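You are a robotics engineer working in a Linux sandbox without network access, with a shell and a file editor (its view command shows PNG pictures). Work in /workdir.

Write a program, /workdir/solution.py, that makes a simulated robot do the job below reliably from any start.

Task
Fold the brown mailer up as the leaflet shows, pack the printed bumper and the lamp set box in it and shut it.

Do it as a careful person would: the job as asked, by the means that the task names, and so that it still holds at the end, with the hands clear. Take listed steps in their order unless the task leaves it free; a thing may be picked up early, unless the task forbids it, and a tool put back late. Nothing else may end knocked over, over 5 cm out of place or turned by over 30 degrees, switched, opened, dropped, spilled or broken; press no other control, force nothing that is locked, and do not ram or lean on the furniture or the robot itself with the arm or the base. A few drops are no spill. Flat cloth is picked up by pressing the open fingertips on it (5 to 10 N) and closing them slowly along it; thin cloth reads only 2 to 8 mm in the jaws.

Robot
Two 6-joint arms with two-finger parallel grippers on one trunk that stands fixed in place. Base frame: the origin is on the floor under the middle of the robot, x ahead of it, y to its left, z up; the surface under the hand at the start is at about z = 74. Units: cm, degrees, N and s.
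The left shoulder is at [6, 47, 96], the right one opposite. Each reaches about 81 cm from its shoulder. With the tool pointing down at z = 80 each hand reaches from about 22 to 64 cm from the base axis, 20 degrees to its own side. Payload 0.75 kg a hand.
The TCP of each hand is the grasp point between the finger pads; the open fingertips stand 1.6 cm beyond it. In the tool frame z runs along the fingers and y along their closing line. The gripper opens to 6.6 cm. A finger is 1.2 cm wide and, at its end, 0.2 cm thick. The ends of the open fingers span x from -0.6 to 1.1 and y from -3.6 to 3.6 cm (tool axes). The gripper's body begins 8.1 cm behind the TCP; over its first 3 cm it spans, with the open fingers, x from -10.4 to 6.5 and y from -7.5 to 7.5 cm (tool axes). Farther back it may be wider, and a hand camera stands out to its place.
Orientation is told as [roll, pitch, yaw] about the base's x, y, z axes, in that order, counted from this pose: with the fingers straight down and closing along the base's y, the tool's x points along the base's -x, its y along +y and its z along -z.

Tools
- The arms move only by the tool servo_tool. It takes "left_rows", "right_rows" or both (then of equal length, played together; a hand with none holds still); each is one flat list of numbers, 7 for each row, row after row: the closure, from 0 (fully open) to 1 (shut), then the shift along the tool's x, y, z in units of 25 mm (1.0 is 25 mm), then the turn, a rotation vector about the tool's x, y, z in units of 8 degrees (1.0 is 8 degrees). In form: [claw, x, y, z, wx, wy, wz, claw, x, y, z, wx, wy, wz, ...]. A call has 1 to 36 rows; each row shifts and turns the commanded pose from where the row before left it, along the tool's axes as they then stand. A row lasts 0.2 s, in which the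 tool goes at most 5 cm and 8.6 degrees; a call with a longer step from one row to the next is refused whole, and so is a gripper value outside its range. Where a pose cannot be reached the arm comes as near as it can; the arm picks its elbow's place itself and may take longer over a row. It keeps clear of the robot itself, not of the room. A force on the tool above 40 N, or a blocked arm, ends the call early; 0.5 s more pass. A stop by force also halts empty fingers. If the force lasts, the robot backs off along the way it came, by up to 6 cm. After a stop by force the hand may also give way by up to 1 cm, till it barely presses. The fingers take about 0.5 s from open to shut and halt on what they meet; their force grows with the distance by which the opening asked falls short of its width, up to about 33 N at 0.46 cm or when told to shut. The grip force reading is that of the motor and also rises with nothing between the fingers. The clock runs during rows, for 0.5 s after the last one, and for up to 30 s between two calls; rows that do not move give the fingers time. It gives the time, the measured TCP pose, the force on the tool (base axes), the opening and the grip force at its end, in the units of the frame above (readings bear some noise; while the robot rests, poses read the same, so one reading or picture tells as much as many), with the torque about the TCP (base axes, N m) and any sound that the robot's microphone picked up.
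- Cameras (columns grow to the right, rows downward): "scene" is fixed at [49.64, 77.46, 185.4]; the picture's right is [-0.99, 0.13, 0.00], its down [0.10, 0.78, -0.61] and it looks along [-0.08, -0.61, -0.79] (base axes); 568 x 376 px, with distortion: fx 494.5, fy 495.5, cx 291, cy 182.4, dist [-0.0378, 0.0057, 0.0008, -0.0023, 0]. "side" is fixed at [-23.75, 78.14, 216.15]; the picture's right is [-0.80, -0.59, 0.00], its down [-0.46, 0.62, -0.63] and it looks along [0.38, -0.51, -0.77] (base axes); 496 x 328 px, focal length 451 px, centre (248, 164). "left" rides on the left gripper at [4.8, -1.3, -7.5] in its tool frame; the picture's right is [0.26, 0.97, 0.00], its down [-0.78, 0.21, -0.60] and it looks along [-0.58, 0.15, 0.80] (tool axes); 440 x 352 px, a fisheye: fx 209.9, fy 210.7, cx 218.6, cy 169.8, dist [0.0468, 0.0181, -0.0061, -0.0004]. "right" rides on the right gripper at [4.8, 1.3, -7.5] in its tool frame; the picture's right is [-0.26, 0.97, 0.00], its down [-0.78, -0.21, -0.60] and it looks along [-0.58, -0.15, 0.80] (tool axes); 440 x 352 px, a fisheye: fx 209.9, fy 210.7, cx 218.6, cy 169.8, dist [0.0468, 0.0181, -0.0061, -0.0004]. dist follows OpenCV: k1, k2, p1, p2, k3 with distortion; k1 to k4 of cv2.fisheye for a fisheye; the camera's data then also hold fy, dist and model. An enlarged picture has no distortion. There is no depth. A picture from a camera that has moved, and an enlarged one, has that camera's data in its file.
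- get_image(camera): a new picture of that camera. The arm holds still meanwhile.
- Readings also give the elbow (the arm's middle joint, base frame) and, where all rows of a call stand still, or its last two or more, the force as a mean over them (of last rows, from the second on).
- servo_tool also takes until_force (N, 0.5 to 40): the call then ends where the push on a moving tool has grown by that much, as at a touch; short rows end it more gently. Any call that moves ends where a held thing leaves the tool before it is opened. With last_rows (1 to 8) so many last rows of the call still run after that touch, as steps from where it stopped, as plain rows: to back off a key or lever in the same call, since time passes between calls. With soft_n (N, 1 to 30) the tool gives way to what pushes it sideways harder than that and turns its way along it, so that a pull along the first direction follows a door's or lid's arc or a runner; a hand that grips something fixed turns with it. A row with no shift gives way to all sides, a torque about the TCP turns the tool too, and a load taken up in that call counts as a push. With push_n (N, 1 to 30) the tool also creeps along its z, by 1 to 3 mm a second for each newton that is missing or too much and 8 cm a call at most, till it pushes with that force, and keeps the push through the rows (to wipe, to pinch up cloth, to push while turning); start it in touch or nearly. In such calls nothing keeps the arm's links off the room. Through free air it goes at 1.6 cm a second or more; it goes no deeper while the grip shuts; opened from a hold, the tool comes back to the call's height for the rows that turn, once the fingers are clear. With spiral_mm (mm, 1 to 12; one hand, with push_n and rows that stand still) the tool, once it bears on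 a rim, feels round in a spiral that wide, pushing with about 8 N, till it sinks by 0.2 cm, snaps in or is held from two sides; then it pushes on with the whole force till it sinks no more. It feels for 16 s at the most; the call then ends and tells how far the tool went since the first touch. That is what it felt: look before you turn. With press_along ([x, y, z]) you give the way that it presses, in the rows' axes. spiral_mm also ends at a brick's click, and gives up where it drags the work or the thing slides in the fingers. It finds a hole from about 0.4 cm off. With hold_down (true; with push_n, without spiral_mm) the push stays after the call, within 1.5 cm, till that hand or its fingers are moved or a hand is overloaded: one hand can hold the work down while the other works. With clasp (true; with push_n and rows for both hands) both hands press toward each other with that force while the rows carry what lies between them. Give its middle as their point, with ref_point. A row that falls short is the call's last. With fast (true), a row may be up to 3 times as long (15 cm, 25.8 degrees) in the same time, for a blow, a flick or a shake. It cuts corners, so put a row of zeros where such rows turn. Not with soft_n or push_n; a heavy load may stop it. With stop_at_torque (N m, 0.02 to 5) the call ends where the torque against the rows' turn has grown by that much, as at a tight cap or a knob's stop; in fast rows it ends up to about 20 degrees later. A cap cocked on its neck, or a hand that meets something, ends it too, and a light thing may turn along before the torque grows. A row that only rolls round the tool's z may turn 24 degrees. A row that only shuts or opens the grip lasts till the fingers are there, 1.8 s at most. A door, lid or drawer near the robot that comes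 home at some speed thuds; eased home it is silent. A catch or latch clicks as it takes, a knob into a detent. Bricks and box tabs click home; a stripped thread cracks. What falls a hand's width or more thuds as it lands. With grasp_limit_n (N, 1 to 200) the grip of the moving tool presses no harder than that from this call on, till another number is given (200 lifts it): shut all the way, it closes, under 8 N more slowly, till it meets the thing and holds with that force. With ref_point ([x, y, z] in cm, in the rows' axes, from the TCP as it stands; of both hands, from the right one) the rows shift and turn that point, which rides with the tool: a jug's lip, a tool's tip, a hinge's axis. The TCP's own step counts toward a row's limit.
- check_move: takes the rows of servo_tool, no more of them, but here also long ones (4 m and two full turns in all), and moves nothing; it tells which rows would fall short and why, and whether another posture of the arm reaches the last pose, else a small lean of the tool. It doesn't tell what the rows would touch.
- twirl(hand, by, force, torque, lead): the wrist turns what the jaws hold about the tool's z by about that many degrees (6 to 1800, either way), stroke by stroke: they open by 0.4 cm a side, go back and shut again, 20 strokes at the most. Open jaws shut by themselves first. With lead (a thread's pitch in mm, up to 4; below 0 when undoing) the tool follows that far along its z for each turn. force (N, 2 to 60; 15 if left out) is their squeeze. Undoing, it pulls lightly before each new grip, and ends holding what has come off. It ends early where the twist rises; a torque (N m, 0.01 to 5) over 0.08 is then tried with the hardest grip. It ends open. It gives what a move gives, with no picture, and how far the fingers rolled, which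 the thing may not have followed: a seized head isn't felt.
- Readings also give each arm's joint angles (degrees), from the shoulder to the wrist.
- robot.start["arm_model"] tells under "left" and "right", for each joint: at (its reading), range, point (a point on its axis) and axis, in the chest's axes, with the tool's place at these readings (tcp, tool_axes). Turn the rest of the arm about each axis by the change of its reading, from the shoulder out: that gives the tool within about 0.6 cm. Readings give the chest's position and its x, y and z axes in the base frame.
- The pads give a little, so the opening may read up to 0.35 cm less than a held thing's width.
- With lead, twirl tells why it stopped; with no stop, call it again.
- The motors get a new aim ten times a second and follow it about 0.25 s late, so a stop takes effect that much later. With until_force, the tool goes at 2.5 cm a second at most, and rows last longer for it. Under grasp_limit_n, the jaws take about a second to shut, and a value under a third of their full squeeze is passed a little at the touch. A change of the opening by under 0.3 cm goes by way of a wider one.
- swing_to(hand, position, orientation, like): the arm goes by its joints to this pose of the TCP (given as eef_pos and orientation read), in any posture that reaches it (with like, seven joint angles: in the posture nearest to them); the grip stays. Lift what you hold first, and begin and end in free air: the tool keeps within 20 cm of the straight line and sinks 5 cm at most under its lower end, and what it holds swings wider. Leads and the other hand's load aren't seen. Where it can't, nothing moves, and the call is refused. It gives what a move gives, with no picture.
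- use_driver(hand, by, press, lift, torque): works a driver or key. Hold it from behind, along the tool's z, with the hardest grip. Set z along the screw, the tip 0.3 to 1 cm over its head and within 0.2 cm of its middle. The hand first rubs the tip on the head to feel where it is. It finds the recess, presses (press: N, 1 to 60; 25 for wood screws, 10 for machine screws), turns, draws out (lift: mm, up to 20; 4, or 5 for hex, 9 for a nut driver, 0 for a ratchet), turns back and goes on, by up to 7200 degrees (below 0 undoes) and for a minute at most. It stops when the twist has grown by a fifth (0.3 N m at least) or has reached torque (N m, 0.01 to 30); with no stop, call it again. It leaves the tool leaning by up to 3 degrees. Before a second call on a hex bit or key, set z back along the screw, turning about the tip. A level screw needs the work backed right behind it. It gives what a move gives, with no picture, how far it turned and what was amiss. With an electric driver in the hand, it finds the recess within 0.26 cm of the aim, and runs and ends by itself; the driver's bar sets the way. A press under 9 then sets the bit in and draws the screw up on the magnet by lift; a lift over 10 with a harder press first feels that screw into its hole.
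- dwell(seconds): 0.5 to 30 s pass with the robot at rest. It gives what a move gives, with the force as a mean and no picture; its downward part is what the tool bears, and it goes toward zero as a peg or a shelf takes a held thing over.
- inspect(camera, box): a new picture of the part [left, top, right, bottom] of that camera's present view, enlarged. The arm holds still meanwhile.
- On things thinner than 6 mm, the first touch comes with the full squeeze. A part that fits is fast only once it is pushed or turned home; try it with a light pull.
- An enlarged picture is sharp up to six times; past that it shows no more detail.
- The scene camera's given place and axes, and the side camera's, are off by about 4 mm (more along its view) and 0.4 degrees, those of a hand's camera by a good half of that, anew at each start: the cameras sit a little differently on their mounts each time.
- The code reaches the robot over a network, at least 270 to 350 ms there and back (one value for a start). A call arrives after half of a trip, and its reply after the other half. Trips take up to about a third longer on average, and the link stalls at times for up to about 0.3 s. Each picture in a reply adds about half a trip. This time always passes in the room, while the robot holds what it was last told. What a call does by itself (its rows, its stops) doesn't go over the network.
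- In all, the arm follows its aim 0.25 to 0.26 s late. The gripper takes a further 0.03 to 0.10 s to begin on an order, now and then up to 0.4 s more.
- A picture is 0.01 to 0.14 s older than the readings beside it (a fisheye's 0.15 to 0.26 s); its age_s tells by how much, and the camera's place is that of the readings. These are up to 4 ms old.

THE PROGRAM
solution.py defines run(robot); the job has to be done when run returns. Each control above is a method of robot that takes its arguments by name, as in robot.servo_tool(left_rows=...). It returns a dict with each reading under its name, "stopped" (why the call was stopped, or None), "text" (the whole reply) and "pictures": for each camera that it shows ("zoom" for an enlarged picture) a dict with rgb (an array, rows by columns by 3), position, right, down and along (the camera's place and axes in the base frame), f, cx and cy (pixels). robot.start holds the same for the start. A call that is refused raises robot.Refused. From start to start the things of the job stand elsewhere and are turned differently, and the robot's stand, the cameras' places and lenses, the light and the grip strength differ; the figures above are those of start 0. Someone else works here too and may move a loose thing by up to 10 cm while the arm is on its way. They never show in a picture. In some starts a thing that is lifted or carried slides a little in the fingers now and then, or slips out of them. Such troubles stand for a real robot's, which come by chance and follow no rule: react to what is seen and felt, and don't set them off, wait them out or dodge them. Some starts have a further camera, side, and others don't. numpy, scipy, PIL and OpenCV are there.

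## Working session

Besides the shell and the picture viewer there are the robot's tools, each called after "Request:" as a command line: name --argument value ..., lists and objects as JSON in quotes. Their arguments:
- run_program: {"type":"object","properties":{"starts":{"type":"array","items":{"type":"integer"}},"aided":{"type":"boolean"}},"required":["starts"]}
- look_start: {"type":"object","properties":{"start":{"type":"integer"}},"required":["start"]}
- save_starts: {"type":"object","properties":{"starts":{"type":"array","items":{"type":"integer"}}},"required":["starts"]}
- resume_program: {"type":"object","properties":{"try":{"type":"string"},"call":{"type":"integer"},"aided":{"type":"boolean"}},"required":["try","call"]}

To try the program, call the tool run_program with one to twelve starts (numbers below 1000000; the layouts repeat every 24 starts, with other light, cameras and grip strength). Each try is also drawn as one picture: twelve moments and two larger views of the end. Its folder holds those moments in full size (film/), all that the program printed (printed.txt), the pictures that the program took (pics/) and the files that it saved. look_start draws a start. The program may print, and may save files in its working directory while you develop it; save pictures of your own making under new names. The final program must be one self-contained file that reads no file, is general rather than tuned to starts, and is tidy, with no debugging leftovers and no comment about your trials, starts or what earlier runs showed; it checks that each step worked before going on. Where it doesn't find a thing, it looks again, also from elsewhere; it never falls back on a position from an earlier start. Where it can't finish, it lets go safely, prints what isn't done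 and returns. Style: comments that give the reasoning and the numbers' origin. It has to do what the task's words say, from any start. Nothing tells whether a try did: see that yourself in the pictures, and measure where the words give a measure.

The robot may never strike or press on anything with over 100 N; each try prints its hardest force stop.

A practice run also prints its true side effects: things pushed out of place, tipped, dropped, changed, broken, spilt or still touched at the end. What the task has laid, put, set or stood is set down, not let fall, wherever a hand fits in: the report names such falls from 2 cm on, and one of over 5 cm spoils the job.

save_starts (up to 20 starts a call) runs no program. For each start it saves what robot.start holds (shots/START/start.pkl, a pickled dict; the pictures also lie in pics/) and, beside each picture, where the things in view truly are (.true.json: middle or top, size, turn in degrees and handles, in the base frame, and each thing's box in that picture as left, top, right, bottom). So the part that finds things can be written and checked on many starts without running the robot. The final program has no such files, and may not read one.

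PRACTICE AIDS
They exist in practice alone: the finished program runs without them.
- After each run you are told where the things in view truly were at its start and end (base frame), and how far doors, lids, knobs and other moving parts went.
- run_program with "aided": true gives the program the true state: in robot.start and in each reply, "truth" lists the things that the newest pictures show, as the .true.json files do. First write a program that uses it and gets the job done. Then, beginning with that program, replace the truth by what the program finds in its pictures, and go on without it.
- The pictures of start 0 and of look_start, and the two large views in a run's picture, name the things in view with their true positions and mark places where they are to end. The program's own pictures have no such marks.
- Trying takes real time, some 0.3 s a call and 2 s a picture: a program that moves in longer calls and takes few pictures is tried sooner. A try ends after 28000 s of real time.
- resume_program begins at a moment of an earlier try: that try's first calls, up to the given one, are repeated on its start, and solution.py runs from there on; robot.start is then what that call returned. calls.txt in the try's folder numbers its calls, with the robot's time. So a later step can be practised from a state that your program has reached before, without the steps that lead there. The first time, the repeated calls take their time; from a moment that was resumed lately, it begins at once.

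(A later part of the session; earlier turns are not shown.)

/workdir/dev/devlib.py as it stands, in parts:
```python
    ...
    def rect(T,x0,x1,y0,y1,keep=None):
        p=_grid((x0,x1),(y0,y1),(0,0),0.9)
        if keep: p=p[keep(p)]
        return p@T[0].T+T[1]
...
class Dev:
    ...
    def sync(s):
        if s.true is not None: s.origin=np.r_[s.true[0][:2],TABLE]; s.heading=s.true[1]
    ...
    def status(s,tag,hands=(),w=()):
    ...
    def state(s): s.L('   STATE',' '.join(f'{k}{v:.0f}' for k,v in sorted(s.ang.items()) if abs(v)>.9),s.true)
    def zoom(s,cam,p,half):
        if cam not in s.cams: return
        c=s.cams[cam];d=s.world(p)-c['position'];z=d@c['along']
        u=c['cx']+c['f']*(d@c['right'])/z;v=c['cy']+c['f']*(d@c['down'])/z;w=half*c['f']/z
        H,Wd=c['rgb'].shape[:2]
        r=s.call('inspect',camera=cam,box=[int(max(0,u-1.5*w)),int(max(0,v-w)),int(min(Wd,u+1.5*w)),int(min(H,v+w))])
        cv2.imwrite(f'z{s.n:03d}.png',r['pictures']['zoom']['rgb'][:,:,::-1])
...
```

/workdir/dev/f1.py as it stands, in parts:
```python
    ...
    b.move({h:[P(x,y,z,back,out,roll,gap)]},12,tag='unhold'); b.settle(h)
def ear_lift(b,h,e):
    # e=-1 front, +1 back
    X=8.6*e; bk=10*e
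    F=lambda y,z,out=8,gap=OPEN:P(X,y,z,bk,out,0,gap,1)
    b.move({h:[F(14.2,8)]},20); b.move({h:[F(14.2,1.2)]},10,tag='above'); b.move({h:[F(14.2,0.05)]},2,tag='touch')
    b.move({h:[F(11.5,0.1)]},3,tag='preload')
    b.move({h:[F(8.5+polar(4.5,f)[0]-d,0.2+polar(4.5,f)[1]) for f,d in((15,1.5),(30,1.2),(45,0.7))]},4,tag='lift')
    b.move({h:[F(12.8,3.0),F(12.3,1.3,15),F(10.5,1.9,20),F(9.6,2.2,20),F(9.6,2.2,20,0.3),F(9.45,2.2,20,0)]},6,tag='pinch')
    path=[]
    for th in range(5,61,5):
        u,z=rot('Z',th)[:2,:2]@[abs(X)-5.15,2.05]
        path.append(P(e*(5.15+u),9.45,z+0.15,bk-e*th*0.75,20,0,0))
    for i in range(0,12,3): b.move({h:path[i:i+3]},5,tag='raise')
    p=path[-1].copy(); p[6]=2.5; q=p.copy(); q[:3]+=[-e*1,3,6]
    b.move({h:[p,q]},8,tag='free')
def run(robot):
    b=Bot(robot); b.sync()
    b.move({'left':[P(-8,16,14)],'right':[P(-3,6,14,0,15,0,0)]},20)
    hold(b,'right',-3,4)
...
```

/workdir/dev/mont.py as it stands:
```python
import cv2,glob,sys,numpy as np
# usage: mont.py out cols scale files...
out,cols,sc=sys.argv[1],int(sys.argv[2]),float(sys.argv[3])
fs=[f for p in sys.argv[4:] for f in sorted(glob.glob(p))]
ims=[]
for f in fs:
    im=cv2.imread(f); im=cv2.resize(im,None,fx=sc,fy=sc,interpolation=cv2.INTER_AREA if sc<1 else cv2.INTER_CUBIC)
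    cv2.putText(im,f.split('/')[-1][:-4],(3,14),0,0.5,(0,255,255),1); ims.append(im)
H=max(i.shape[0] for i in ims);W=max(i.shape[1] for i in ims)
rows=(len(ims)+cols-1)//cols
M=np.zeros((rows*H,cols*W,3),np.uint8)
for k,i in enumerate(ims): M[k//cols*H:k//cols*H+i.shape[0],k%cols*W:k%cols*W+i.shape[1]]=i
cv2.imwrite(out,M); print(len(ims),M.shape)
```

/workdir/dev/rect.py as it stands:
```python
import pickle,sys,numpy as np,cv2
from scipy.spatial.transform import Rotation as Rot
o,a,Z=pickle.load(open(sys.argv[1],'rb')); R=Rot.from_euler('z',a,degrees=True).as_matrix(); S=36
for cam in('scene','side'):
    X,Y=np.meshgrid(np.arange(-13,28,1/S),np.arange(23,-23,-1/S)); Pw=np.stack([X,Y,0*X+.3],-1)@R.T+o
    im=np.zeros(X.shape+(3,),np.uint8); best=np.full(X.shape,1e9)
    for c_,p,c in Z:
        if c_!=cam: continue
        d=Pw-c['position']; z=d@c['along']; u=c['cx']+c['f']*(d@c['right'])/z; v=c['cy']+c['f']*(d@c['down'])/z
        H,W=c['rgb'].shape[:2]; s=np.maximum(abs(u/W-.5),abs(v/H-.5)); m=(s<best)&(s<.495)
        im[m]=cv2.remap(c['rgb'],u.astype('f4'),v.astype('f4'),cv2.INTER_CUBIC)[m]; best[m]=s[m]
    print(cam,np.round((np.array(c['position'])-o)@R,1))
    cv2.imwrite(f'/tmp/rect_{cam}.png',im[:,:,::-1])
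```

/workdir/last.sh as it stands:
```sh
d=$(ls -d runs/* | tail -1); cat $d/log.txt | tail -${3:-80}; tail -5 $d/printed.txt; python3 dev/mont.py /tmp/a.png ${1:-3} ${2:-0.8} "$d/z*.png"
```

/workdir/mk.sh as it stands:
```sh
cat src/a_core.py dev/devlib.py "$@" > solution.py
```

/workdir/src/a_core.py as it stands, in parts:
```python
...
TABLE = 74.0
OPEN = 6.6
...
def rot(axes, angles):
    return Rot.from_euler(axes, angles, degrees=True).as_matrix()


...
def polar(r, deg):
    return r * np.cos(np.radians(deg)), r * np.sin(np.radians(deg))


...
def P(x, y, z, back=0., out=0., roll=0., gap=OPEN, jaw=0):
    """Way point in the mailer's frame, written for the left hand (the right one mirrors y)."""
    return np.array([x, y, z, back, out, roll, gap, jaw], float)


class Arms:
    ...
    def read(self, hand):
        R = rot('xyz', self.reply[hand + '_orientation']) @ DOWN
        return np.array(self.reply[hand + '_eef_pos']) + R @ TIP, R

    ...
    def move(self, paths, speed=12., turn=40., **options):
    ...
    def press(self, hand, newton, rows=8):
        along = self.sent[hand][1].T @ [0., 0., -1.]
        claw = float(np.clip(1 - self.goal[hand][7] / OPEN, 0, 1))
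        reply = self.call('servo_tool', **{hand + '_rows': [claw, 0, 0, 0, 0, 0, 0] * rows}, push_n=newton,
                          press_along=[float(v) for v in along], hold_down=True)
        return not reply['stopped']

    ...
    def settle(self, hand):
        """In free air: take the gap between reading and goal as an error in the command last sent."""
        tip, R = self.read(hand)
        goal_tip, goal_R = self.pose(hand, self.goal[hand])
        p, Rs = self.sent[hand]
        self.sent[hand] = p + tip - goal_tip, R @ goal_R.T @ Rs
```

View /tmp/a.png

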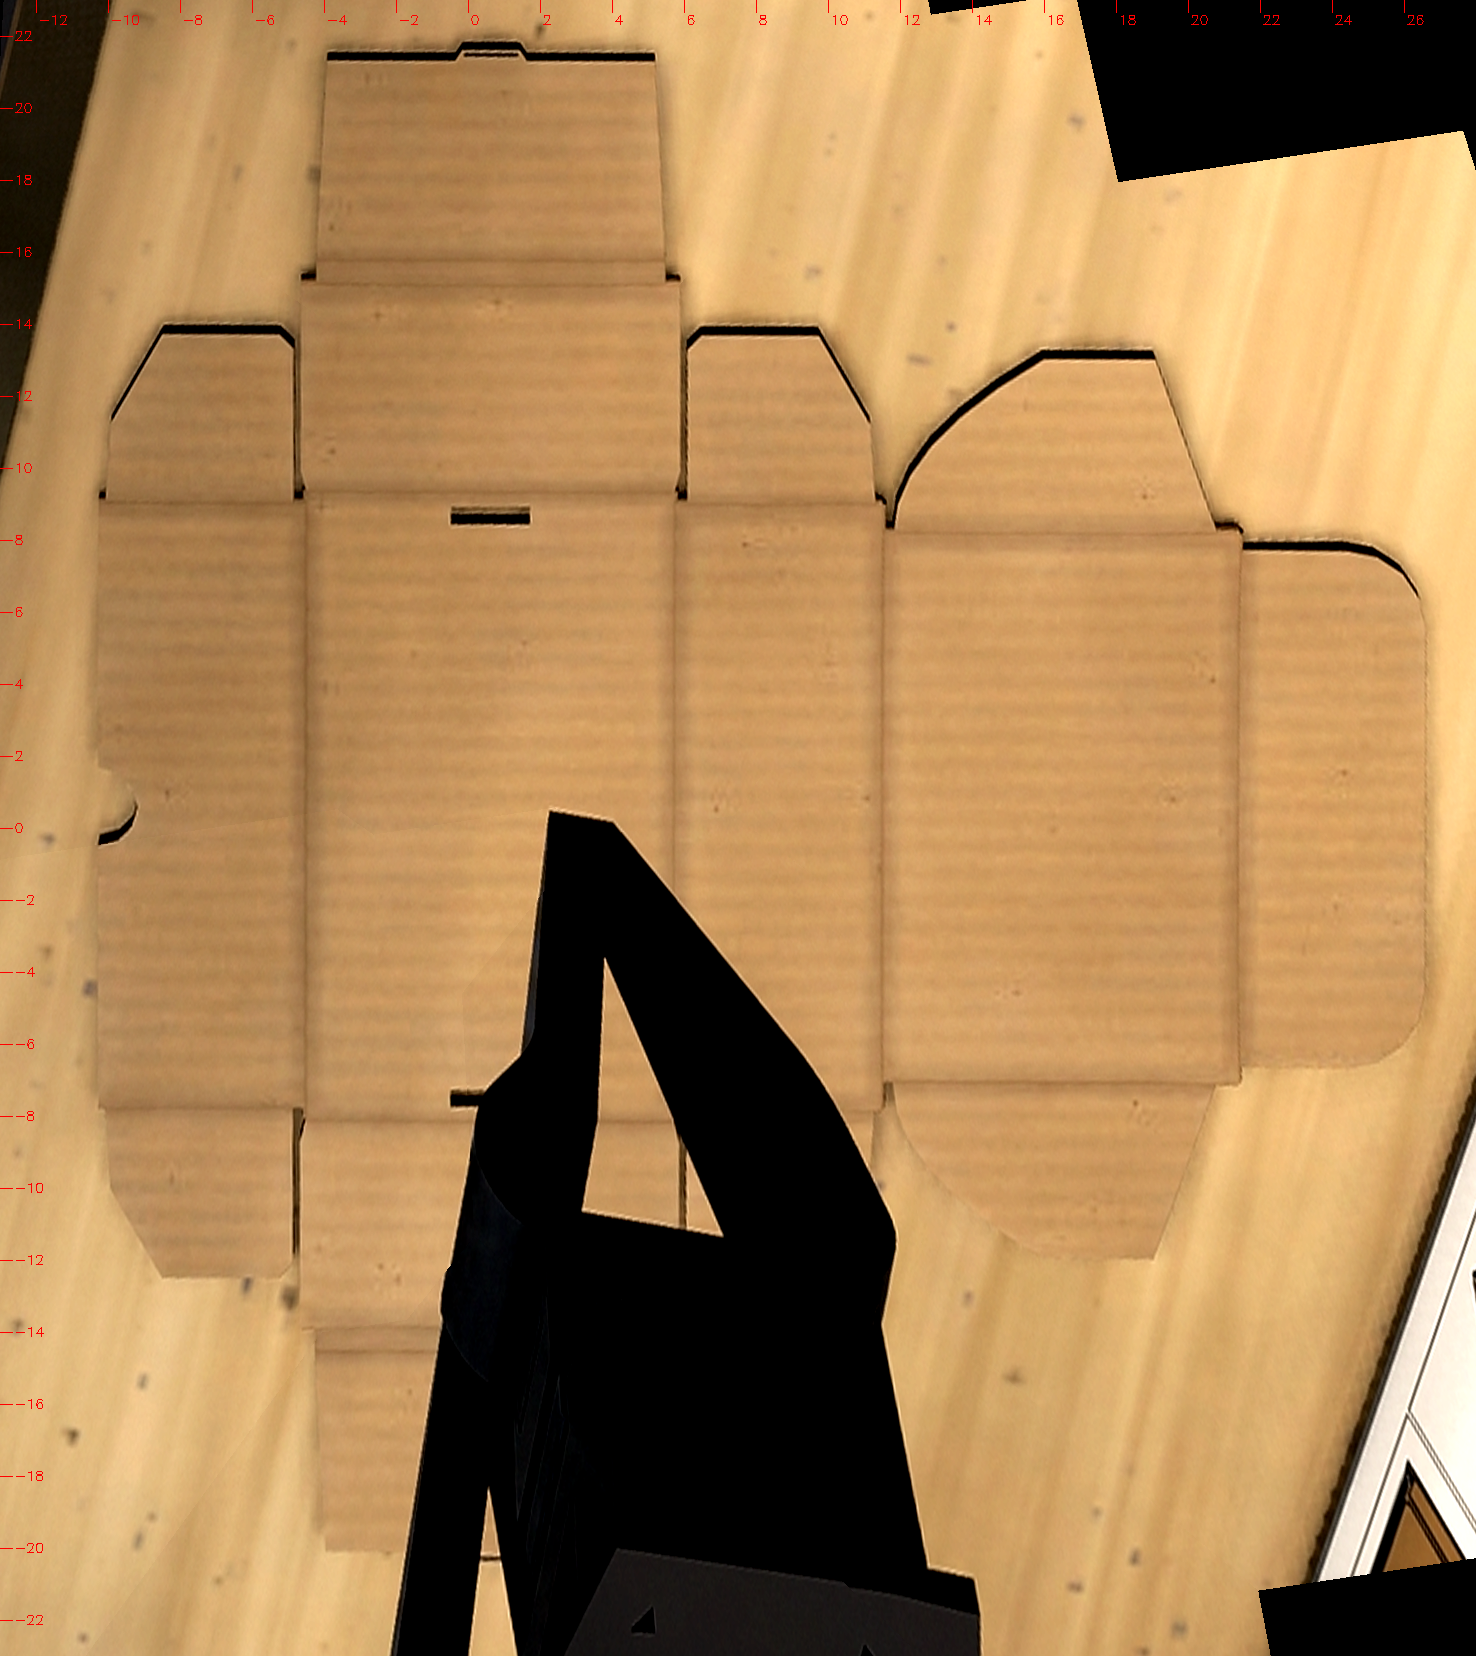

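```bash
cd /workdir
python3 - <<'EOF'
s=open('dev/f1.py').read()
a=s.index('def ear_lift'); b=s.index('def run')
s=s[:a]+'''def ear_lift(b,h,e):
    # e=-1 front, +1 back
    X=7.5*e; bk=10*e
    F=lambda y,z,out=8,gap=OPEN,x=X,bk=0:P(x,y,z,bk,out,0,gap,1)
    b.move({h:[F(14.2,8)]},20); b.move({h:[F(14.2,1.2)]},10); b.move({h:[F(14.2,0.1)]},2,tag='touch')
    b.move({h:[F(11.7,0.15)]},3,tag='preload')
    for f,d in((7,1.5),(15,1.4),(25,1.0),(35,0.6),(45,0.3)): b.move({h:[F(8.5+polar(4.65,f)[0]-d,0.15+polar(4.65,f)[1])]},4,tag=f'lift{f}')
    b.move({h:[F(13.8,3.0,15),F(13.6,0.3,20)]},8,tag='under')
    b.move({h:[F(12.3,0.5,20),F(11,1.5,20),F(9.5,2.2,15,x=8.6*e,bk=bk)]},6,tag='up')
    b.move({h:[F(9.4,2.2,15,0.3,8.6*e,bk),F(9.25,2.2,15,0,8.6*e,bk)]},6,tag='pinch')
    path=[]
    for th in range(5,61,5):
        u,z=rot('Z',th)[:2,:2]@[8.6-5.15,2.05]
        path.append(P(e*(5.15+u),9.25,z+0.15,bk-e*th*0.5,15-th*(0.25 if e>0 else 0)*0.6,0,0))
    for i in range(0,12,3): b.move({h:path[i:i+3]},5,tag='raise')
    p=path[-1].copy(); p[6]=2.5; q=p.copy(); q[:3]+=[-e*1,3,6]
    b.move({h:[p,q]},8,tag='free')
'''+s[b:]
open('dev/f1.py','w').write(s)
EOF
sh mk.sh dev/f1.py; CX=38.5 python3 dev/mock.py
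```

```text
9 preload   HH 1.4 rail/rail@4/5
10 lift7   HH 1.3 rail/rail@0/1
11 lift15   HH 1.5 rail/rail@0/1
12 lift25   HH 1.8 rail/rail@0/1
13 lift35   HH 1.9 rail/rail@0/1
14 lift45   HH 1.9 rail/rail@0/1
34 preload   HH 1.5 rail/rail@4/5
35 lift7   HH 1.4 rail/rail@0/1
36 lift15   HH 1.5 rail/rail@0/1
37 lift25   HH 1.8 rail/rail@0/1
38 lift35   HH 2.0 rail/rail@0/1
39 lift45   HH 1.9 rail/rail@0/1
```

Request:
run_program --starts '[6]' --aided true

```text
start 6: the program ran to its end; ended at 77 s after 50 calls; force stops 0; side effects: none; picture: runs/035_start6/film.png
truly, at the start (base frame, cm): brown mailer middle [37.9, 1.3, 74.1], turned -96.0 degrees; printed bumper middle [34.1, 37.4, 74.8], turned 142.0 degrees; brown mailer inside top [38.3, 1.2, 74.3], turned -96.0 degrees; lamp set box middle [33.4, -26.6, 74.9], turned -78.0 degrees; brown mailer right wall top middle [36.3, -13.6, 74.1], turned to -0.0 degrees (shut 90.0, open 0.0); brown mailer right outer wall middle [36.7, -10.4, 74.1], turned to -0.0 degrees (shut 90.0, open 0.0); brown mailer right inner wall middle [36.0, -16.7, 74.1], turned to -0.0 degrees (shut 90.0, open 0.0); brown mailer right front ear middle [28.9, -8.6, 74.1], turned to -0.0 degrees (shut 90.0, open 0.0); brown mailer left front ear middle [31.1, 12.8, 74.1], turned to -0.0 degrees (shut 90.0, open 0.0); brown mailer left wall top middle [39.4, 16.2, 74.1], turned to -0.0 degrees (shut 90.0, open 0.0); brown mailer left outer wall middle [39.1, 13.0, 74.1], turned to -0.0 degrees (shut 90.0, open 0.0); brown mailer left inner wall middle [39.7, 19.3, 74.1], turned to -0.0 degrees (shut 90.0, open 0.0); brown mailer right back ear middle [44.6, -10.2, 74.1], turned to 0.0 degrees (shut 90.0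, open 0.0); brown mailer front wall middle [29.9, 2.1, 74.1], turned to 0.0 degrees (shut 90.0, open 0.0); brown mailer left back ear middle [46.9, 11.2, 74.1], turned to 0.0 degrees (shut 90.0, open 0.0); brown mailer back wall middle [45.9, 0.5, 74.1], turned to -0.0 degrees (shut 90.0, open 0.0)
truly, at the end (base frame, cm): brown mailer middle [38.6, 1.9, 74.2], turned -99.0 degrees; printed bumper middle [34.1, 37.4, 74.8], turned 142.0 degrees; brown mailer inside top [39.0, 1.8, 74.3], turned -99.0 degrees; lamp set box middle [33.4, -26.6, 74.9], turned -78.0 degrees; brown mailer back wall middle [46.6, 0.6, 74.2], turned to 0.0 degrees (shut 90.0, open 0.0); brown mailer right outer wall middle [36.8, -9.7, 74.2], turned to 0.2 degrees (shut 90.0, open 0.0); brown mailer left outer wall middle [40.4, 13.5, 74.2], turned to 0.2 degrees (shut 90.0, open 0.0); brown mailer left wall top middle [40.9, 16.7, 74.2], turned to -0.0 degrees (shut 90.0, open 0.0); brown mailer right back ear middle [44.8, -9.9, 74.2], turned to 0.2 degrees (shut 90.0, open 0.0); brown mailer left back ear middle [48.1, 11.3, 74.2], turned to 0.4 degrees (shut 90.0, open 0.0); brown mailer left inner wall middle [41.4, 19.8, 74.2], turned to -0.0 degrees (shut 90.0, open 0.0); brown mailer front wall middle [30.7, 3.1, 74.7], turned to 10.8 degrees (shut 90.0, open 0.0); brown mailer right wall top middle [36.3, -12.9, 74.2], turned to -0.1 degrees (shut 90.0, open 0.0); brown mailer left front ear middle [32.7, 13.1, 76.1], turned to 41.9 degrees (shut 90.0, open 0.0); brown mailer right front ear middle [29.2, -7.5, 74.7], turned to 0.4 degrees (shut 90.0, open 0.0); brown mailer lid middle [54.4, -0.6, 74.2], turned to 0.0 degrees (shut 90.0, open 0.0)
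truly, parts that move: brown mailer right wall top turns from 90 (shut) to 0 (open) degrees: -0 at the start, -0.1 to -0 on the way, -0.1 at the end; brown mailer right outer wall turns from 90 (shut) to 0 (open) degrees: -0 at the start, -0 to 0.4 on the way, 0.2 at the end; brown mailer right inner wall turns from 90 (shut) to 0 (open) degrees: -0 at the start, -0 to -0 on the way, -0 at the end; brown mailer right front ear turns from 90 (shut) to 0 (open) degrees: -0 at the start, -0 to 0.4 on the way, 0.4 at the end; brown mailer left front ear turns from 90 (shut) to 0 (open) degrees: -0 at the start, -0 to 76.7 on the way, 41.9 at the end; brown mailer left wall top turns from 90 (shut) to 0 (open) degrees: -0 at the start, -0 to -0 on the way, -0 at the end; brown mailer left outer wall turns from 90 (shut) to 0 (open) degrees: -0 at the start, -0 to 0.8 on the way, 0.2 at the end; brown mailer left inner wall turns from 90 (shut) to 0 (open) degrees: -0 at the start, -0 to -0 on the way, -0 at the end
```

```bash
cd /workdir; sh last.sh 2 1
```

```text
5 held |r -3.1,-3.8,0.6 e-0.1,0.2,0.3 F-6,-14,19 w0.0 |box 0.1,0.2 0
8 touch |l -7.6,11.1,0.5 e-0.1,0.2,-0.0 F2,-0,10 w6.6 |box -0.0,0.1 0
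9 preload |l -7.4,9.7,0.4 e0.1,1.3,-0.2 F-13,23,13 w6.6 |box 0.1,0.1 0 !! HH 1.6 rail/rail@4/5
10 lift7 |l -7.5,9.7,0.5 e0.0,1.3,-0.7 F1,9,-7 w6.6 |box 0.1,0.1 0 !! HH 1.5 rail/rail@0/1
11 lift15 |l -7.5,9.6,0.9 e0.0,1.3,-0.9 F3,9,-11 w6.6 |box 0.1,0.1 0 Lfe6 !! HH 1.7 rail/rail@0/1
12 lift25 |l -7.5,9.5,2.0 e0.0,1.0,-0.6 F9,-3,-7 w6.6 |box 0.1,0.1 0 Lfe19 !! HH 2.0 rail/rail@0/1
13 lift35 |l -7.6,8.8,3.0 e-0.1,0.3,-0.2 F-0,1,-8 w6.6 |box 0.1,0.1 0 Lfe3 !! HH 2.1 rail/rail@0/1
14 lift45 |l -7.5,8.1,3.7 e0.0,-0.1,-0.2 F1,0,-9 w6.6 |box 0.1,0.2 0 !! HH 2.1 rail/rail@0/1
15 under |l -7.5,10.6,1.3 e0.0,0.1,-0.1 F2,-1,10 w6.6 |box 0.1,0.2 0
16 up |l -8.3,8.6,2.0 e0.5,2.3,-1.1 F10,9,-4 w6.6 |box 0.3,-0.4 3 Lfe17
17 pinch |l -8.5,8.9,2.5 e0.1,-0.4,0.3 F7,-12,0 w0.5 |box 0.2,0.0 3 Lfe66
18 raise |l -7.9,9.1,3.0 e0.0,-0.2,-0.1 F-6,3,1 w0.2 |box 0.2,0.3 1 F6 Lfe75
19 raise |l -7.3,9.1,3.3 e-0.1,-0.1,-0.3 F-9,4,-1 w0.2 |box 0.3,0.3 0 F14
20 raise |l -6.6,9.2,3.6 e-0.4,-0.1,-0.4 F-14,7,1 w0.2 |box 0.4,0.3 -1 F21 Lfe76
21 raise |l -5.9,9.2,3.9 e-0.8,-0.1,-0.3 F-19,10,5 w0.2 |box 0.5,0.4 -2 F29
22 free |l -4.3,12.5,9.9 e-0.2,0.3,-0.2 F0,-0,-8 w2.5 |box 0.5,0.4 -2 F11 Lfe42
25 unhold |r -3.2,-4.2,7.3 e-0.2,-0.2,-1.7 F-1,-0,-8 w0.0 |box 0.3,0.0 -2
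30 held |r 3.2,-3.4,0.5 e0.2,0.6,0.2 F-6,-11,18 w0.0 |box 0.2,0.3 0
33 touch |l 7.4,11.0,0.5 e-0.1,0.1,-0.0 F-0,1,10 w6.4 |box -0.0,0.1 0
34 preload |l 7.7,9.7,0.4 e0.2,1.2,-0.2 F-22,20,9 w6.5 |box -0.0,0.1 0 !! HH 1.8 rail/rail@4/5
35 lift7 |l 7.8,9.7,0.7 e0.3,1.3,-0.5 F1,6,-4 w6.5 |box 0.1,0.1 -1 Lbe3 !! HH 1.7 rail/rail@0/1
36 lift15 |l 7.8,9.7,0.8 e0.3,1.3,-1.0 F5,3,-9 w6.5 |box 0.1,0.1 -1 Lbe5 !! HH 1.9 rail/rail@0/1
37 lift25 |l 7.7,9.6,1.7 e0.2,1.2,-0.9 F19,-9,-9 w6.4 |box 0.1,0.1 -1 Lbe7 !! HH 2.2 rail/rail@0/1
38 lift35 |l 7.4,8.8,2.7 e-0.1,0.4,-0.6 F1,0,-7 w6.4 |box 0.1,0.1 -1 Lbe0
39 lift45 |l 7.3,8.3,3.3 e-0.2,0.1,-0.6 F0,1,-8 w6.4 |box 0.1,0.1 -1
40 under |l 7.4,10.6,1.3 e-0.1,0.1,-0.1 F8,-3,13 w6.4 |box 0.1,0.1 -1
41 up |l 8.4,6.4,2.5 e-0.3,0.1,-0.5 F-19,12,3 w6.4 |box 0.1,0.1 -1
42 pinch |l 8.2,9.4,1.1 e-0.4,0.2,-1.1 F19,-10,-7 w0.0 |box 0.2,0.1 -1
43 raise |l 7.7,9.3,2.3 e-0.2,0.1,-0.7 F20,-10,-6 w0.0 |box 0.2,0.1 -1
44 raise |l 6.8,9.3,3.1 e-0.3,0.1,-0.5 F17,-10,-6 w0.0 |box 0.2,0.1 -1
45 raise |l 5.9,9.3,3.6 e-0.3,0.1,-0.4 F15,-10,-6 w0.0 |box 0.2,0.1 -1
46 raise |l 5.0,9.3,3.8 e-0.1,0.0,-0.3 F14,-9,-6 w0.0 |box 0.2,0.1 -1
47 free |l 3.9,12.4,10.0 e-0.2,0.2,-0.2 F12,-11,-6 w2.5 |box 0.2,0.2 -1
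50 unhold |r 3.0,-4.0,7.4 e0.0,-0.0,-1.6 F-1,-0,-9 w0.0 |box 0.1,0.1 -1
   STATE F11 Lfe42 (array([38.6,  1.9, 74.2]), -9.0, 0)
4 (754, 1136, 3)
```

```bash
cd /workdir; cat > dev/f2.py <<'EOF'
class Bot(Dev,Arms): pass
def hold(b,h,x,y,out=15,roll=0,back=0,gap=0,n=15):
    o=(back,out,roll,gap)
    b.move({h:[P(x,y,8,*o)]},20); b.move({h:[P(x,y,1.5,*o)]},12); b.move({h:[P(x,y,0.3,*o)]},3)
    b.press(h,n); b.status('held',[h]); b.sync()
def unhold(b,h,x,y,out=15,roll=0,back=0,gap=0,z=9):
    b.move({h:[P(x,y,z,back,out,roll,gap)]},12,tag='unhold'); b.settle(h)
def run(robot):
    b=Bot(robot); b.sync(); h='left'
    b.move({'left':[P(-8,16,14,0,0,-90)],'right':[P(0,8,14,10,15,0,0)]},20)
    hold(b,'right',-1,3,back=10,n=17)
    for lean,d,v in((-8,2.0,10),(-8,2.6,20),(0,2.6,20),(-20,2.6,20)):
        F=lambda x,z:P(x,3,z,lean,0,-90,OPEN,-1)
        b.move({h:[F(-12,5)]},20); b.move({h:[F(-12,1.2)]},10); b.move({h:[F(-12,0.1)]},2,tag='touch')
        b.move({h:[F(-10.9+d,0.15)]},4,tag='preload')
        b.move({h:[F(-5.15-polar(5.75,f)[0]+d*k,0.15+polar(5.75,f)[1]) for f,k in((25,0.9),(40,0.4))]},v,tag='lift')
        b.move({h:[F(-12,4.5)]},10,tag='off'); b.sync()
        if b.ang['F']>5: break
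    for X in(-7.5,7.5):
        F=lambda y,z:P(X,y,z,0,8,0,OPEN,1)
        b.move({h:[P(-9,14,10,0,0,-90),F(15,10)]},20); b.move({h:[F(14.2,1.2)]},10); b.move({h:[F(14.2,0.1)]},2,tag='touch')
        b.move({h:[F(11.7,0.15)]},3,tag='preload')
        b.move({h:[F(8.5+polar(4.65,f)[0]-d,0.15+polar(4.65,f)[1]) for f,d in((28,1.2),(45,0.4))]},15,tag='lift')
        b.move({h:[F(14,5)]},10,tag='off')
    b.state()
EOF
sh mk.sh dev/f2.py; CX=38.5 python3 dev/mock.py; grep -A0 touch /tmp/mock/log.txt | head -2
```

```text
8 touch |l -9.1,3.5,-0.5 e-0.3,0.5,-1.0 F0,0,1 w6.6 |box 0.0,0.0 0 !! HH 1.4 rail/rail@2/3Traceback (most recent call last):
  File "/workdir/dev/mock.py", line 26, in <module>
    g={}; exec(compile(src,'solution.py','exec'),g); g['run'](M())
                                                     ~~~~~~~~^^^^^
  File "solution.py", line 287, in run
    if b.ang['F']>5: break
       ~~~~~^^^^^
KeyError: 'F'
```

```bash
cd /workdir; sed -i "s/b.ang\['F'\]/b.ang.get('F',0)/; s/hold(b,'right',-1,3,back=10,n=17)/hold(b,'right',-1,4,back=10,out=20,n=17)/" dev/f2.py; sh mk.sh dev/f2.py; CX=38.5 python3 dev/mock.py
```

```text
7    HH 1.7 rail/rail@1/2
8 touch   HH 1.7 rail/rail@0/3
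9 preload   HH 0.3 big/cam@3/4
10 lift   HH 0.2 fing/rail@0/3
11 off   HH 1.1 fing/rail@0/2
13    HH 1.7 rail/rail@1/2
14 touch   HH 1.7 rail/rail@0/3
15 preload   HH 0.4 big/cam@2/5
16 lift   HH 0.4 fing/rail@1/2
17 off   HH 1.0 fing/rail@0/2
18    HH 1.7 rail/rail@0/1
19    HH 0.7 big/cam@1/2
20 touch   HH 0.4 big/cam@2/3
21 preload   HH 0.2 big/rail@4/5
22 lift   HH 0.3 rail/rail@0/2
23 off   HH 0.3 fing/rail@0/2
27 preload   HH 1.0 big/cam@4/5
28 lift   HH 0.4 fing/rail@0/2
```

Request:
run_program --starts '[6]' --aided true

```text
start 6: the program ran to its end; ended at 72 s after 41 calls; force stops 5, the hardest at 40 N; side effects: none; picture: runs/036_start6/film.png
truly, at the start (base frame, cm): brown mailer middle [37.9, 1.3, 74.1], turned -96.0 degrees; printed bumper middle [34.1, 37.4, 74.8], turned 142.0 degrees; brown mailer inside top [38.3, 1.2, 74.3], turned -96.0 degrees; lamp set box middle [33.4, -26.6, 74.9], turned -78.0 degrees; brown mailer right wall top middle [36.3, -13.6, 74.1], turned to -0.0 degrees (shut 90.0, open 0.0); brown mailer right outer wall middle [36.7, -10.4, 74.1], turned to -0.0 degrees (shut 90.0, open 0.0); brown mailer right inner wall middle [36.0, -16.7, 74.1], turned to -0.0 degrees (shut 90.0, open 0.0); brown mailer right front ear middle [28.9, -8.6, 74.1], turned to -0.0 degrees (shut 90.0, open 0.0); brown mailer left front ear middle [31.1, 12.8, 74.1], turned to -0.0 degrees (shut 90.0, open 0.0); brown mailer left wall top middle [39.4, 16.2, 74.1], turned to -0.0 degrees (shut 90.0, open 0.0); brown mailer left outer wall middle [39.1, 13.0, 74.1], turned to -0.0 degrees (shut 90.0, open 0.0); brown mailer left inner wall middle [39.7, 19.3, 74.1], turned to -0.0 degrees (shut 90.0, open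 0.0); brown mailer right back ear middle [44.6, -10.2, 74.1], turned to 0.0 degrees (shut 90.0, open 0.0); brown mailer front wall middle [29.9, 2.1, 74.1], turned to 0.0 degrees (shut 90.0, open 0.0); brown mailer left back ear middle [46.9, 11.2, 74.1], turned to 0.0 degrees (shut 90.0, open 0.0); brown mailer back wall middle [45.9, 0.5, 74.1], turned to -0.0 degrees (shut 90.0, open 0.0)
truly, at the end (base frame, cm): brown mailer middle [42.6, -0.9, 74.1], turned -111.0 degrees; printed bumper middle [34.1, 37.4, 74.8], turned 142.0 degrees; brown mailer inside top [43.0, -1.0, 74.3], turned -111.0 degrees; lamp set box middle [33.4, -26.6, 74.9], turned -78.0 degrees; brown mailer front wall middle [35.1, 1.9, 74.2], turned to 0.1 degrees (shut 90.0, open 0.0); brown mailer left back ear middle [53.8, 6.4, 74.2], turned to 0.3 degrees (shut 90.0, open 0.0); brown mailer right front ear middle [31.5, -8.1, 74.2], turned to 0.3 degrees (shut 90.0, open 0.0); brown mailer right outer wall middle [38.5, -11.9, 74.2], turned to 0.0 degrees (shut 90.0, open 0.0); brown mailer left outer wall middle [46.8, 10.1, 74.2], turned to 0.0 degrees (shut 90.0, open 0.0); brown mailer left lid wing middle [61.0, 2.7, 74.2], turned to 0.0 degrees (shut 90.0, open 0.0); brown mailer left wall top middle [47.9, 13.2, 74.2], turned to 0.0 degrees (shut 90.0, open 0.0); brown mailer back wall middle [50.2, -3.7, 74.1], turned to -0.0 degrees (shut 90.0, open 0.0); brown mailer right wall top middle [37.4, -14.9, 74.2], turned to -0.0 degrees (shut 90.0, open 0.0); brown mailer left inner wall middle [49.0, 16.1, 74.2], turned to 0.0 degrees (shut 90.0, open 0.0); brown mailer right back ear middle [46.3, -13.7, 74.2], turned to 0.1 degrees (shut 90.0, open 0.0); brown mailer left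 front ear middle [39.0, 12.0, 74.2], turned to 0.0 degrees (shut 90.0, open 0.0)
truly, parts that move: brown mailer right wall top turns from 90 (shut) to 0 (open) degrees: -0 at the start, -0 to -0 on the way, -0 at the end; brown mailer right outer wall turns from 90 (shut) to 0 (open) degrees: -0 at the start, -0 to 0.5 on the way, 0 at the end; brown mailer right inner wall turns from 90 (shut) to 0 (open) degrees: -0 at the start, -0 to -0 on the way, -0 at the end; brown mailer right front ear turns from 90 (shut) to 0 (open) degrees: -0 at the start, -0 to 0.3 on the way, 0.3 at the end; brown mailer left front ear turns from 90 (shut) to 0 (open) degrees: -0 at the start, -0 to 0.1 on the way, 0 at the end; brown mailer left wall top turns from 90 (shut) to 0 (open) degrees: -0 at the start, -0 to -0 on the way, 0 at the end; brown mailer left outer wall turns from 90 (shut) to 0 (open) degrees: -0 at the start, -0 to 0.2 on the way, 0 at the end; brown mailer left inner wall turns from 90 (shut) to 0 (open) degrees: -0 at the start, -0 to -0 on the way, 0 at the end
```

```bash
cd /workdir; sh last.sh 2 1 2>&1 | head -60
```

```text
5 held |r -1.0,-3.4,0.8 e-0.0,0.6,0.5 F-11,-17,20 w0.0 |box 0.1,0.5 0
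7  |l -8.8,3.1,1.4 e-0.1,0.1,-0.3 F1,-2,4 w6.6 |box 0.1,0.1 0 !! HH 1.9 rail/rail@1/2
8 touch |l -8.8,3.1,0.6 e-0.1,0.1,0.1 F-1,1,13 w6.6 |box 0.1,0.1 0 !! HH 1.9 big/cam@2/3
9 preload |l -7.1,2.6,0.5 e-1.5,-0.4,-0.1 F-23,16,14 w6.6 |box 0.7,0.2 -1 !! HH 0.2 big/cam@3/4
10 lift |l -5.8,3.1,4.0 e-0.3,0.1,-0.3 F3,-4,-7 w6.6 |box 1.1,0.2 -3 !! HH 0.3 big/cam@0/3
11 off |l -8.6,3.1,4.7 e0.1,0.1,-0.2 F9,-13,-5 w6.6 |box 1.1,0.2 -3 !! HH 1.2 fing/rail@0/2
12  |l -8.7,3.1,5.4 e0.1,0.1,-0.1 F2,-3,-7 w6.6 |box 0.0,0.0 0 !! HH 2.0 fing/rail@0/1
13  |l -8.7,3.3,1.4 e0.0,0.3,-0.2 F1,-2,5 w6.6 |box 0.0,0.0 0 !! HH 1.4 big/cam@1/2
14 touch |l -8.7,3.4,0.6 e0.0,0.4,0.0 F-3,2,15 w6.6 |box 0.0,0.0 0 !! HH 1.2 big/cam@2/3
   STOP 15 stopped in row 5 (left hand): the force on the tool passed its limit at 40 N (the readings are from after the stop); the commanded pose is now the measured one []
15 preload |l -7.1,2.6,0.5 e0.0,0.0,0.0 F8,-10,3 w6.6 |box 0.7,-0.1 -2 !! HH 0.3 big/cam@2/5
16 lift |l -5.5,3.1,4.1 e-0.3,0.1,-0.2 F10,-11,-7 w6.6 |box 1.3,-0.2 -6 !! HH 0.5 fing/rail@0/2
17 off |l -8.7,3.0,4.8 e0.0,0.0,-0.1 F10,-12,-5 w6.6 |box 1.3,-0.2 -6 !! HH 1.0 fing/rail@0/2
18  |l -8.7,3.0,4.9 e-0.0,0.0,-0.1 F-12,10,2 w6.6 |box 0.0,0.0 0 !! HH 0.6 fing/rail@1/2
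19  |l -8.9,3.1,1.0 e-0.2,0.1,-0.2 F-2,0,4 w6.6 |box 0.0,0.0 0 !! HH 0.3 big/cam@1/2
20 touch |l -8.8,3.1,0.4 e-0.1,0.1,0.3 F-4,2,12 w6.5 |box 0.1,-0.1 0 !! HH 0.2 big/cam@0/3
21 preload |l -5.7,2.4,0.4 e-0.7,-0.6,0.3 F-25,14,11 w6.5 |box 0.8,-0.4 1 !! HH 0.1 big/cam@4/5
22 lift |l -5.7,3.1,3.5 e-0.5,0.1,-0.4 F10,-7,-6 w6.6 |box 0.5,-0.2 0 !! HH 0.3 fing/rail@1/2
23 off |l -8.9,2.9,4.1 e-0.2,-0.1,-0.4 F14,-11,-5 w6.6 |box 0.5,-0.2 0 !! HH 0.6 fing/rail@0/2
24  |l -9.1,3.1,5.9 e-0.2,0.1,-0.2 F10,-12,-6 w6.6 |box 0.0,0.0 0 !! HH 1.2 fing/rail@0/3
26 touch |l -9.2,3.2,1.3 e-0.3,0.2,0.0 F-8,8,13 w6.6 |box 0.0,0.0 0
27 preload |l -5.5,2.8,1.3 e-0.3,-0.2,0.0 F-14,11,7 w6.6 |box 2.1,-1.0 -7 !! HH 0.3 big/cam@4/5
28 lift |l -5.6,3.0,4.6 e-0.2,0.0,-0.3 F11,-10,-8 w6.6 |box 2.2,-1.0 -7 !! HH 0.4 fing/rail@0/2
29 off |l -8.8,3.1,5.6 e0.1,0.1,-0.0 F11,-11,-5 w6.6 |box 2.2,-1.0 -7 !! HH 1.1 fing/rail@0/2
32 touch |l -7.8,10.8,0.6 e-0.3,-0.1,0.0 F-2,3,10 w6.6 |box 0.0,0.0 0
33 preload |l -7.4,9.3,0.6 e0.1,0.9,-0.1 F-15,12,8 w6.6 |box 0.1,-0.3 0
34 lift |l -7.6,8.2,3.7 e-0.1,0.1,-0.2 F-1,1,-8 w6.6 |box 0.0,-0.6 1 !! HH 2.1 rail/rail@0/2
35 off |l -7.8,10.8,5.2 e-0.3,0.1,-0.3 F14,-5,-6 w6.6 |box 0.0,-0.6 1
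36  |l 5.8,12.1,9.9 e-1.7,0.4,-0.5 F-8,1,4 w6.6 |box 0.0,-0.6 1 !! IK l d62.3 [36, 28, 12, 0, 55, -69] [43, 69, 90, 8, 97, 15]
   STOP 37 stopped in row 5 (left hand): the force on the tool passed its limit at 40 N (the readings are from after the stop); the commanded pose is now the measured one ['left hand out of reach, approached as far as the arm can: row 4 (row 4: joint 2 at its end (1 is at the shoulder); short by 1.8 cm and 0.0 degrees)']
37  |l 6.8,11.2,7.3 e0.0,0.0,0.0 F24,-7,-4 w6.6 |box 0.0,-0.6 1 !! IK l d62.1 [37, 71, 12, 8, 89, 15] [37, 77, 12, 8, 95, 15]
   STOP 38 stopped in row 12 (left hand): the force on the tool passed its limit at 40 N (the readings are from after the stop); the commanded pose is now the measured one []
38 touch |l 7.8,10.9,7.4 e0.0,0.0,0.0 F7,-2,-2 w6.6 |box 0.0,-0.6 1 !! IK l d61.7 [37, 69, 12, 8, 87, 15] [37, 78, 19, 8, 90, 16]
   STOP 39 stopped in row 8 (left hand): the force on the tool passed its limit at 40 N (the readings are from after the stop); the commanded pose is now the measured one []
39 preload |l 7.6,9.7,6.7 e0.0,0.0,0.0 F13,-4,-2 w6.6 |box 0.0,-0.6 1 !! IK l d62.4 [37, 70, 12, 8, 85, 15] [39, 78, 18, 8, 88, 17]
   STOP 40 None ['left hand out of reach, approached as far as the arm can: row 2 (row 2: joint 2 at its end (1 is at the shoulder); short by 2.2 cm and 3.0 degrees)']
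40 lift |l 7.4,9.1,7.4 e0.0,0.0,0.0 F-19,6,8 w6.6 |box 0.0,-0.6 1 !! IK l d62.6 [39, 75, 12, 7, 88, 17] [40, 76, 12, 8, 90, 18]
   STOP 41 stopped in row 2 (left hand): the force on the tool passed its limit at 40 N (the readings are from after the stop); the commanded pose is now the measured one ['left hand out of reach, approached as far as the arm can: row 2 (row 2: joint 2 at its end (1 is at the shoulder); short by 0.7 cm and 2.0 degrees)']
41 off |l 7.2,9.4,6.8 e0.0,0.0,0.0 F21,-6,-2 w6.6 |box 0.0,-0.6 1 !! IK l d62.0 [37, 73, 12, 8, 90, 16] [38, 74, 12, 8, 92, 16]
   STATE  (array([42.6, -0.9, 74.1]), -21.0, 0)
Traceback (most recent call last):
  File "/workdir/dev/mont.py", line 9, in <module>
    H=max(i.shape[0] for i in ims);W=max(i.shape[1] for i in ims)
ValueError: max() iterable argument is empty
```

```bash
cd /workdir; cat > dev/g.py <<'EOF'
class Bot(Dev,Arms): pass
CX=35.5
def both(b,path,*a,**k): return b.move({'left':path,'right':path},*a,**k)
def hold(b,h,x,y,out=15,roll=0,back=0,gap=0,n=15):
    o=(back,out,roll,gap)
    b.move({h:[P(x,y,8,*o)]},20); b.move({h:[P(x,y,1.5,*o),P(x,y,1.4,*o)]},12); b.move({h:[P(x,y,0.3,*o)]},3)
    b.press(h,n); b.status('held',[h]); b.sync(); b.held=(h,x,y,o)
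def unhold(b,z=9):
    h,x,y,o=b.held
    b.move({h:[P(x,y,z,*o)]},12,tag='unhold'); b.settle(h)
def drag(b,x=CX,y=0,a=0):
    b.sync(); F=lambda z:P(0,11.5,z,0,8,0,0)
    both(b,[F(10)],20); both(b,[F(1.5)],15); both(b,[F(-0.5)],3,tag='dpress'); b.sync()
    b.origin=np.array([x,y,TABLE]); b.heading=a
    both(b,[F(-0.5)],5,15,tag='dragged'); both(b,[F(5)],10); b.sync()
EOF
cat > dev/f3.py <<'EOF'
def squeeze(b,X,hinge,L,lean,d,v,top):
    b.sync(); F=lambda y,z:P(X,y,z,0,lean,0,OPEN,1); E=hinge+L
    both(b,[F(E+1.2,5)],20); both(b,[F(E+1.2,1.2)],10); both(b,[F(E+1.2,0.1)],2,tag='touch')
    both(b,[F(E-d,0.15)],3,tag='preload')
    both(b,[F(hinge+polar(L,f)[0]-d*k,0.15+polar(L,f)[1]) for f,k in((top*.3,1),(top*.65,.8),(top,0.35))],v,tag='lift')
    both(b,[F(E+1.5,polar(L,top)[1]+.5),F(E+1.5,7)],12,tag='off')
def run(robot):
    b=Bot(robot); drag(b)
    squeeze(b,-7.5,8.5,4.65,8,1.2,12,45)
    squeeze(b,7.5,8.5,4.65,8,1.2,4,45)
    squeeze(b,0,8.82,12.3,8,1.2,12,25)
    b.state(); b.zoom('scene',(0,0,0),20)
EOF
sh mk.sh dev/g.py dev/f3.py; CX=35.5 python3 dev/mock.py; sed -i 's/^ims=\[\]/ims=[]\nif not fs: sys.exit()/' dev/mont.py
```

```text
(no output)
```

Request:
run_program --starts '[6]' --aided true

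```text
start 6: the program ran to its end; ended at 37 s after 24 calls; force stops 0; side effects: none; picture: runs/037_start6/film.png
truly, at the start (base frame, cm): brown mailer middle [37.9, 1.3, 74.1], turned -96.0 degrees; printed bumper middle [34.1, 37.4, 74.8], turned 142.0 degrees; brown mailer inside top [38.3, 1.2, 74.3], turned -96.0 degrees; lamp set box middle [33.4, -26.6, 74.9], turned -78.0 degrees; brown mailer right wall top middle [36.3, -13.6, 74.1], turned to -0.0 degrees (shut 90.0, open 0.0); brown mailer right outer wall middle [36.7, -10.4, 74.1], turned to -0.0 degrees (shut 90.0, open 0.0); brown mailer right inner wall middle [36.0, -16.7, 74.1], turned to -0.0 degrees (shut 90.0, open 0.0); brown mailer right front ear middle [28.9, -8.6, 74.1], turned to -0.0 degrees (shut 90.0, open 0.0); brown mailer left front ear middle [31.1, 12.8, 74.1], turned to -0.0 degrees (shut 90.0, open 0.0); brown mailer left wall top middle [39.4, 16.2, 74.1], turned to -0.0 degrees (shut 90.0, open 0.0); brown mailer left outer wall middle [39.1, 13.0, 74.1], turned to -0.0 degrees (shut 90.0, open 0.0); brown mailer left inner wall middle [39.7, 19.3, 74.1], turned to -0.0 degrees (shut 90.0, open 0.0); brown mailer right back ear middle [44.6, -10.2, 74.1], turned to 0.0 degrees (shut 90.0, open 0.0); brown mailer front wall middle [29.9, 2.1, 74.1], turned to 0.0 degrees (shut 90.0, open 0.0); brown mailer left back ear middle [46.9, 11.2, 74.1], turned to 0.0 degrees (shut 90.0, open 0.0); brown mailer back wall middle [45.9, 0.5, 74.1], turned to -0.0 degrees (shut 90.0, open 0.0)
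truly, at the end (base frame, cm): brown mailer middle [35.9, 0.7, 74.2], turned -93.0 degrees; printed bumper middle [34.1, 37.4, 74.8], turned 142.0 degrees; brown mailer inside top [36.3, 0.7, 74.3], turned -93.0 degrees; lamp set box middle [33.4, -26.6, 74.9], turned -78.0 degrees; brown mailer left inner wall middle [36.8, 18.8, 74.2], turned to 0.2 degrees (shut 90.0, open 0.0); brown mailer right inner wall middle [35.0, -17.4, 74.3], turned to 0.9 degrees (shut 90.0, open 0.0); brown mailer left wall top middle [36.6, 15.6, 74.2], turned to 0.0 degrees (shut 90.0, open 0.0); brown mailer right wall top middle [35.1, -14.3, 74.2], turned to 0.8 degrees (shut 90.0, open 0.0); brown mailer right outer wall middle [35.3, -11.1, 74.2], turned to 0.2 degrees (shut 90.0, open 0.0); brown mailer left outer wall middle [36.4, 12.4, 74.2], turned to -0.0 degrees (shut 90.0, open 0.0); brown mailer right back ear middle [43.2, -10.4, 74.2], turned to 1.1 degrees (shut 90.0, open 0.0); brown mailer left back ear middle [44.3, 11.0, 74.2], turned to 0.9 degrees (shut 90.0, open 0.0); brown mailer right front ear middle [27.4, -9.7, 74.2], turned to 1.3 degrees (shut 90.0, open 0.0); brown mailer left front ear middle [28.5, 11.8, 74.2], turned to 0.7 degrees (shut 90.0, open 0.0); brown mailer right lid wing middle [51.3, -9.9, 74.2], turned to 0.8 degrees (shut 90.0, open 0.0); brown mailer left lid wing middle [52.3, 9.7, 74.2], turned to 0.1 degrees (shut 90.0, open 0.0)
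truly, parts that move: brown mailer right wall top turns from 90 (shut) to 0 (open) degrees: -0 at the start, -0 to 11.9 on the way, 0.8 at the end; brown mailer right outer wall turns from 90 (shut) to 0 (open) degrees: -0 at the start, -0.2 to 13.6 on the way, 0.2 at the end; brown mailer right inner wall turns from 90 (shut) to 0 (open) degrees: -0 at the start, -0 to 11.1 on the way, 0.9 at the end; brown mailer right front ear turns from 90 (shut) to 0 (open) degrees: -0 at the start, -0.7 to 1.3 on the way, 1.3 at the end; brown mailer left front ear turns from 90 (shut) to 0 (open) degrees: -0 at the start, -0.2 to 1.1 on the way, 0.7 at the end; brown mailer left wall top turns from 90 (shut) to 0 (open) degrees: -0 at the start, -0 to 12.3 on the way, 0 at the end; brown mailer left outer wall turns from 90 (shut) to 0 (open) degrees: -0 at the start, -0.5 to 14.2 on the way, -0 at the end; brown mailer left inner wall turns from 90 (shut) to 0 (open) degrees: -0 at the start, -0.1 to 11.4 on the way, 0.2 at the end
```

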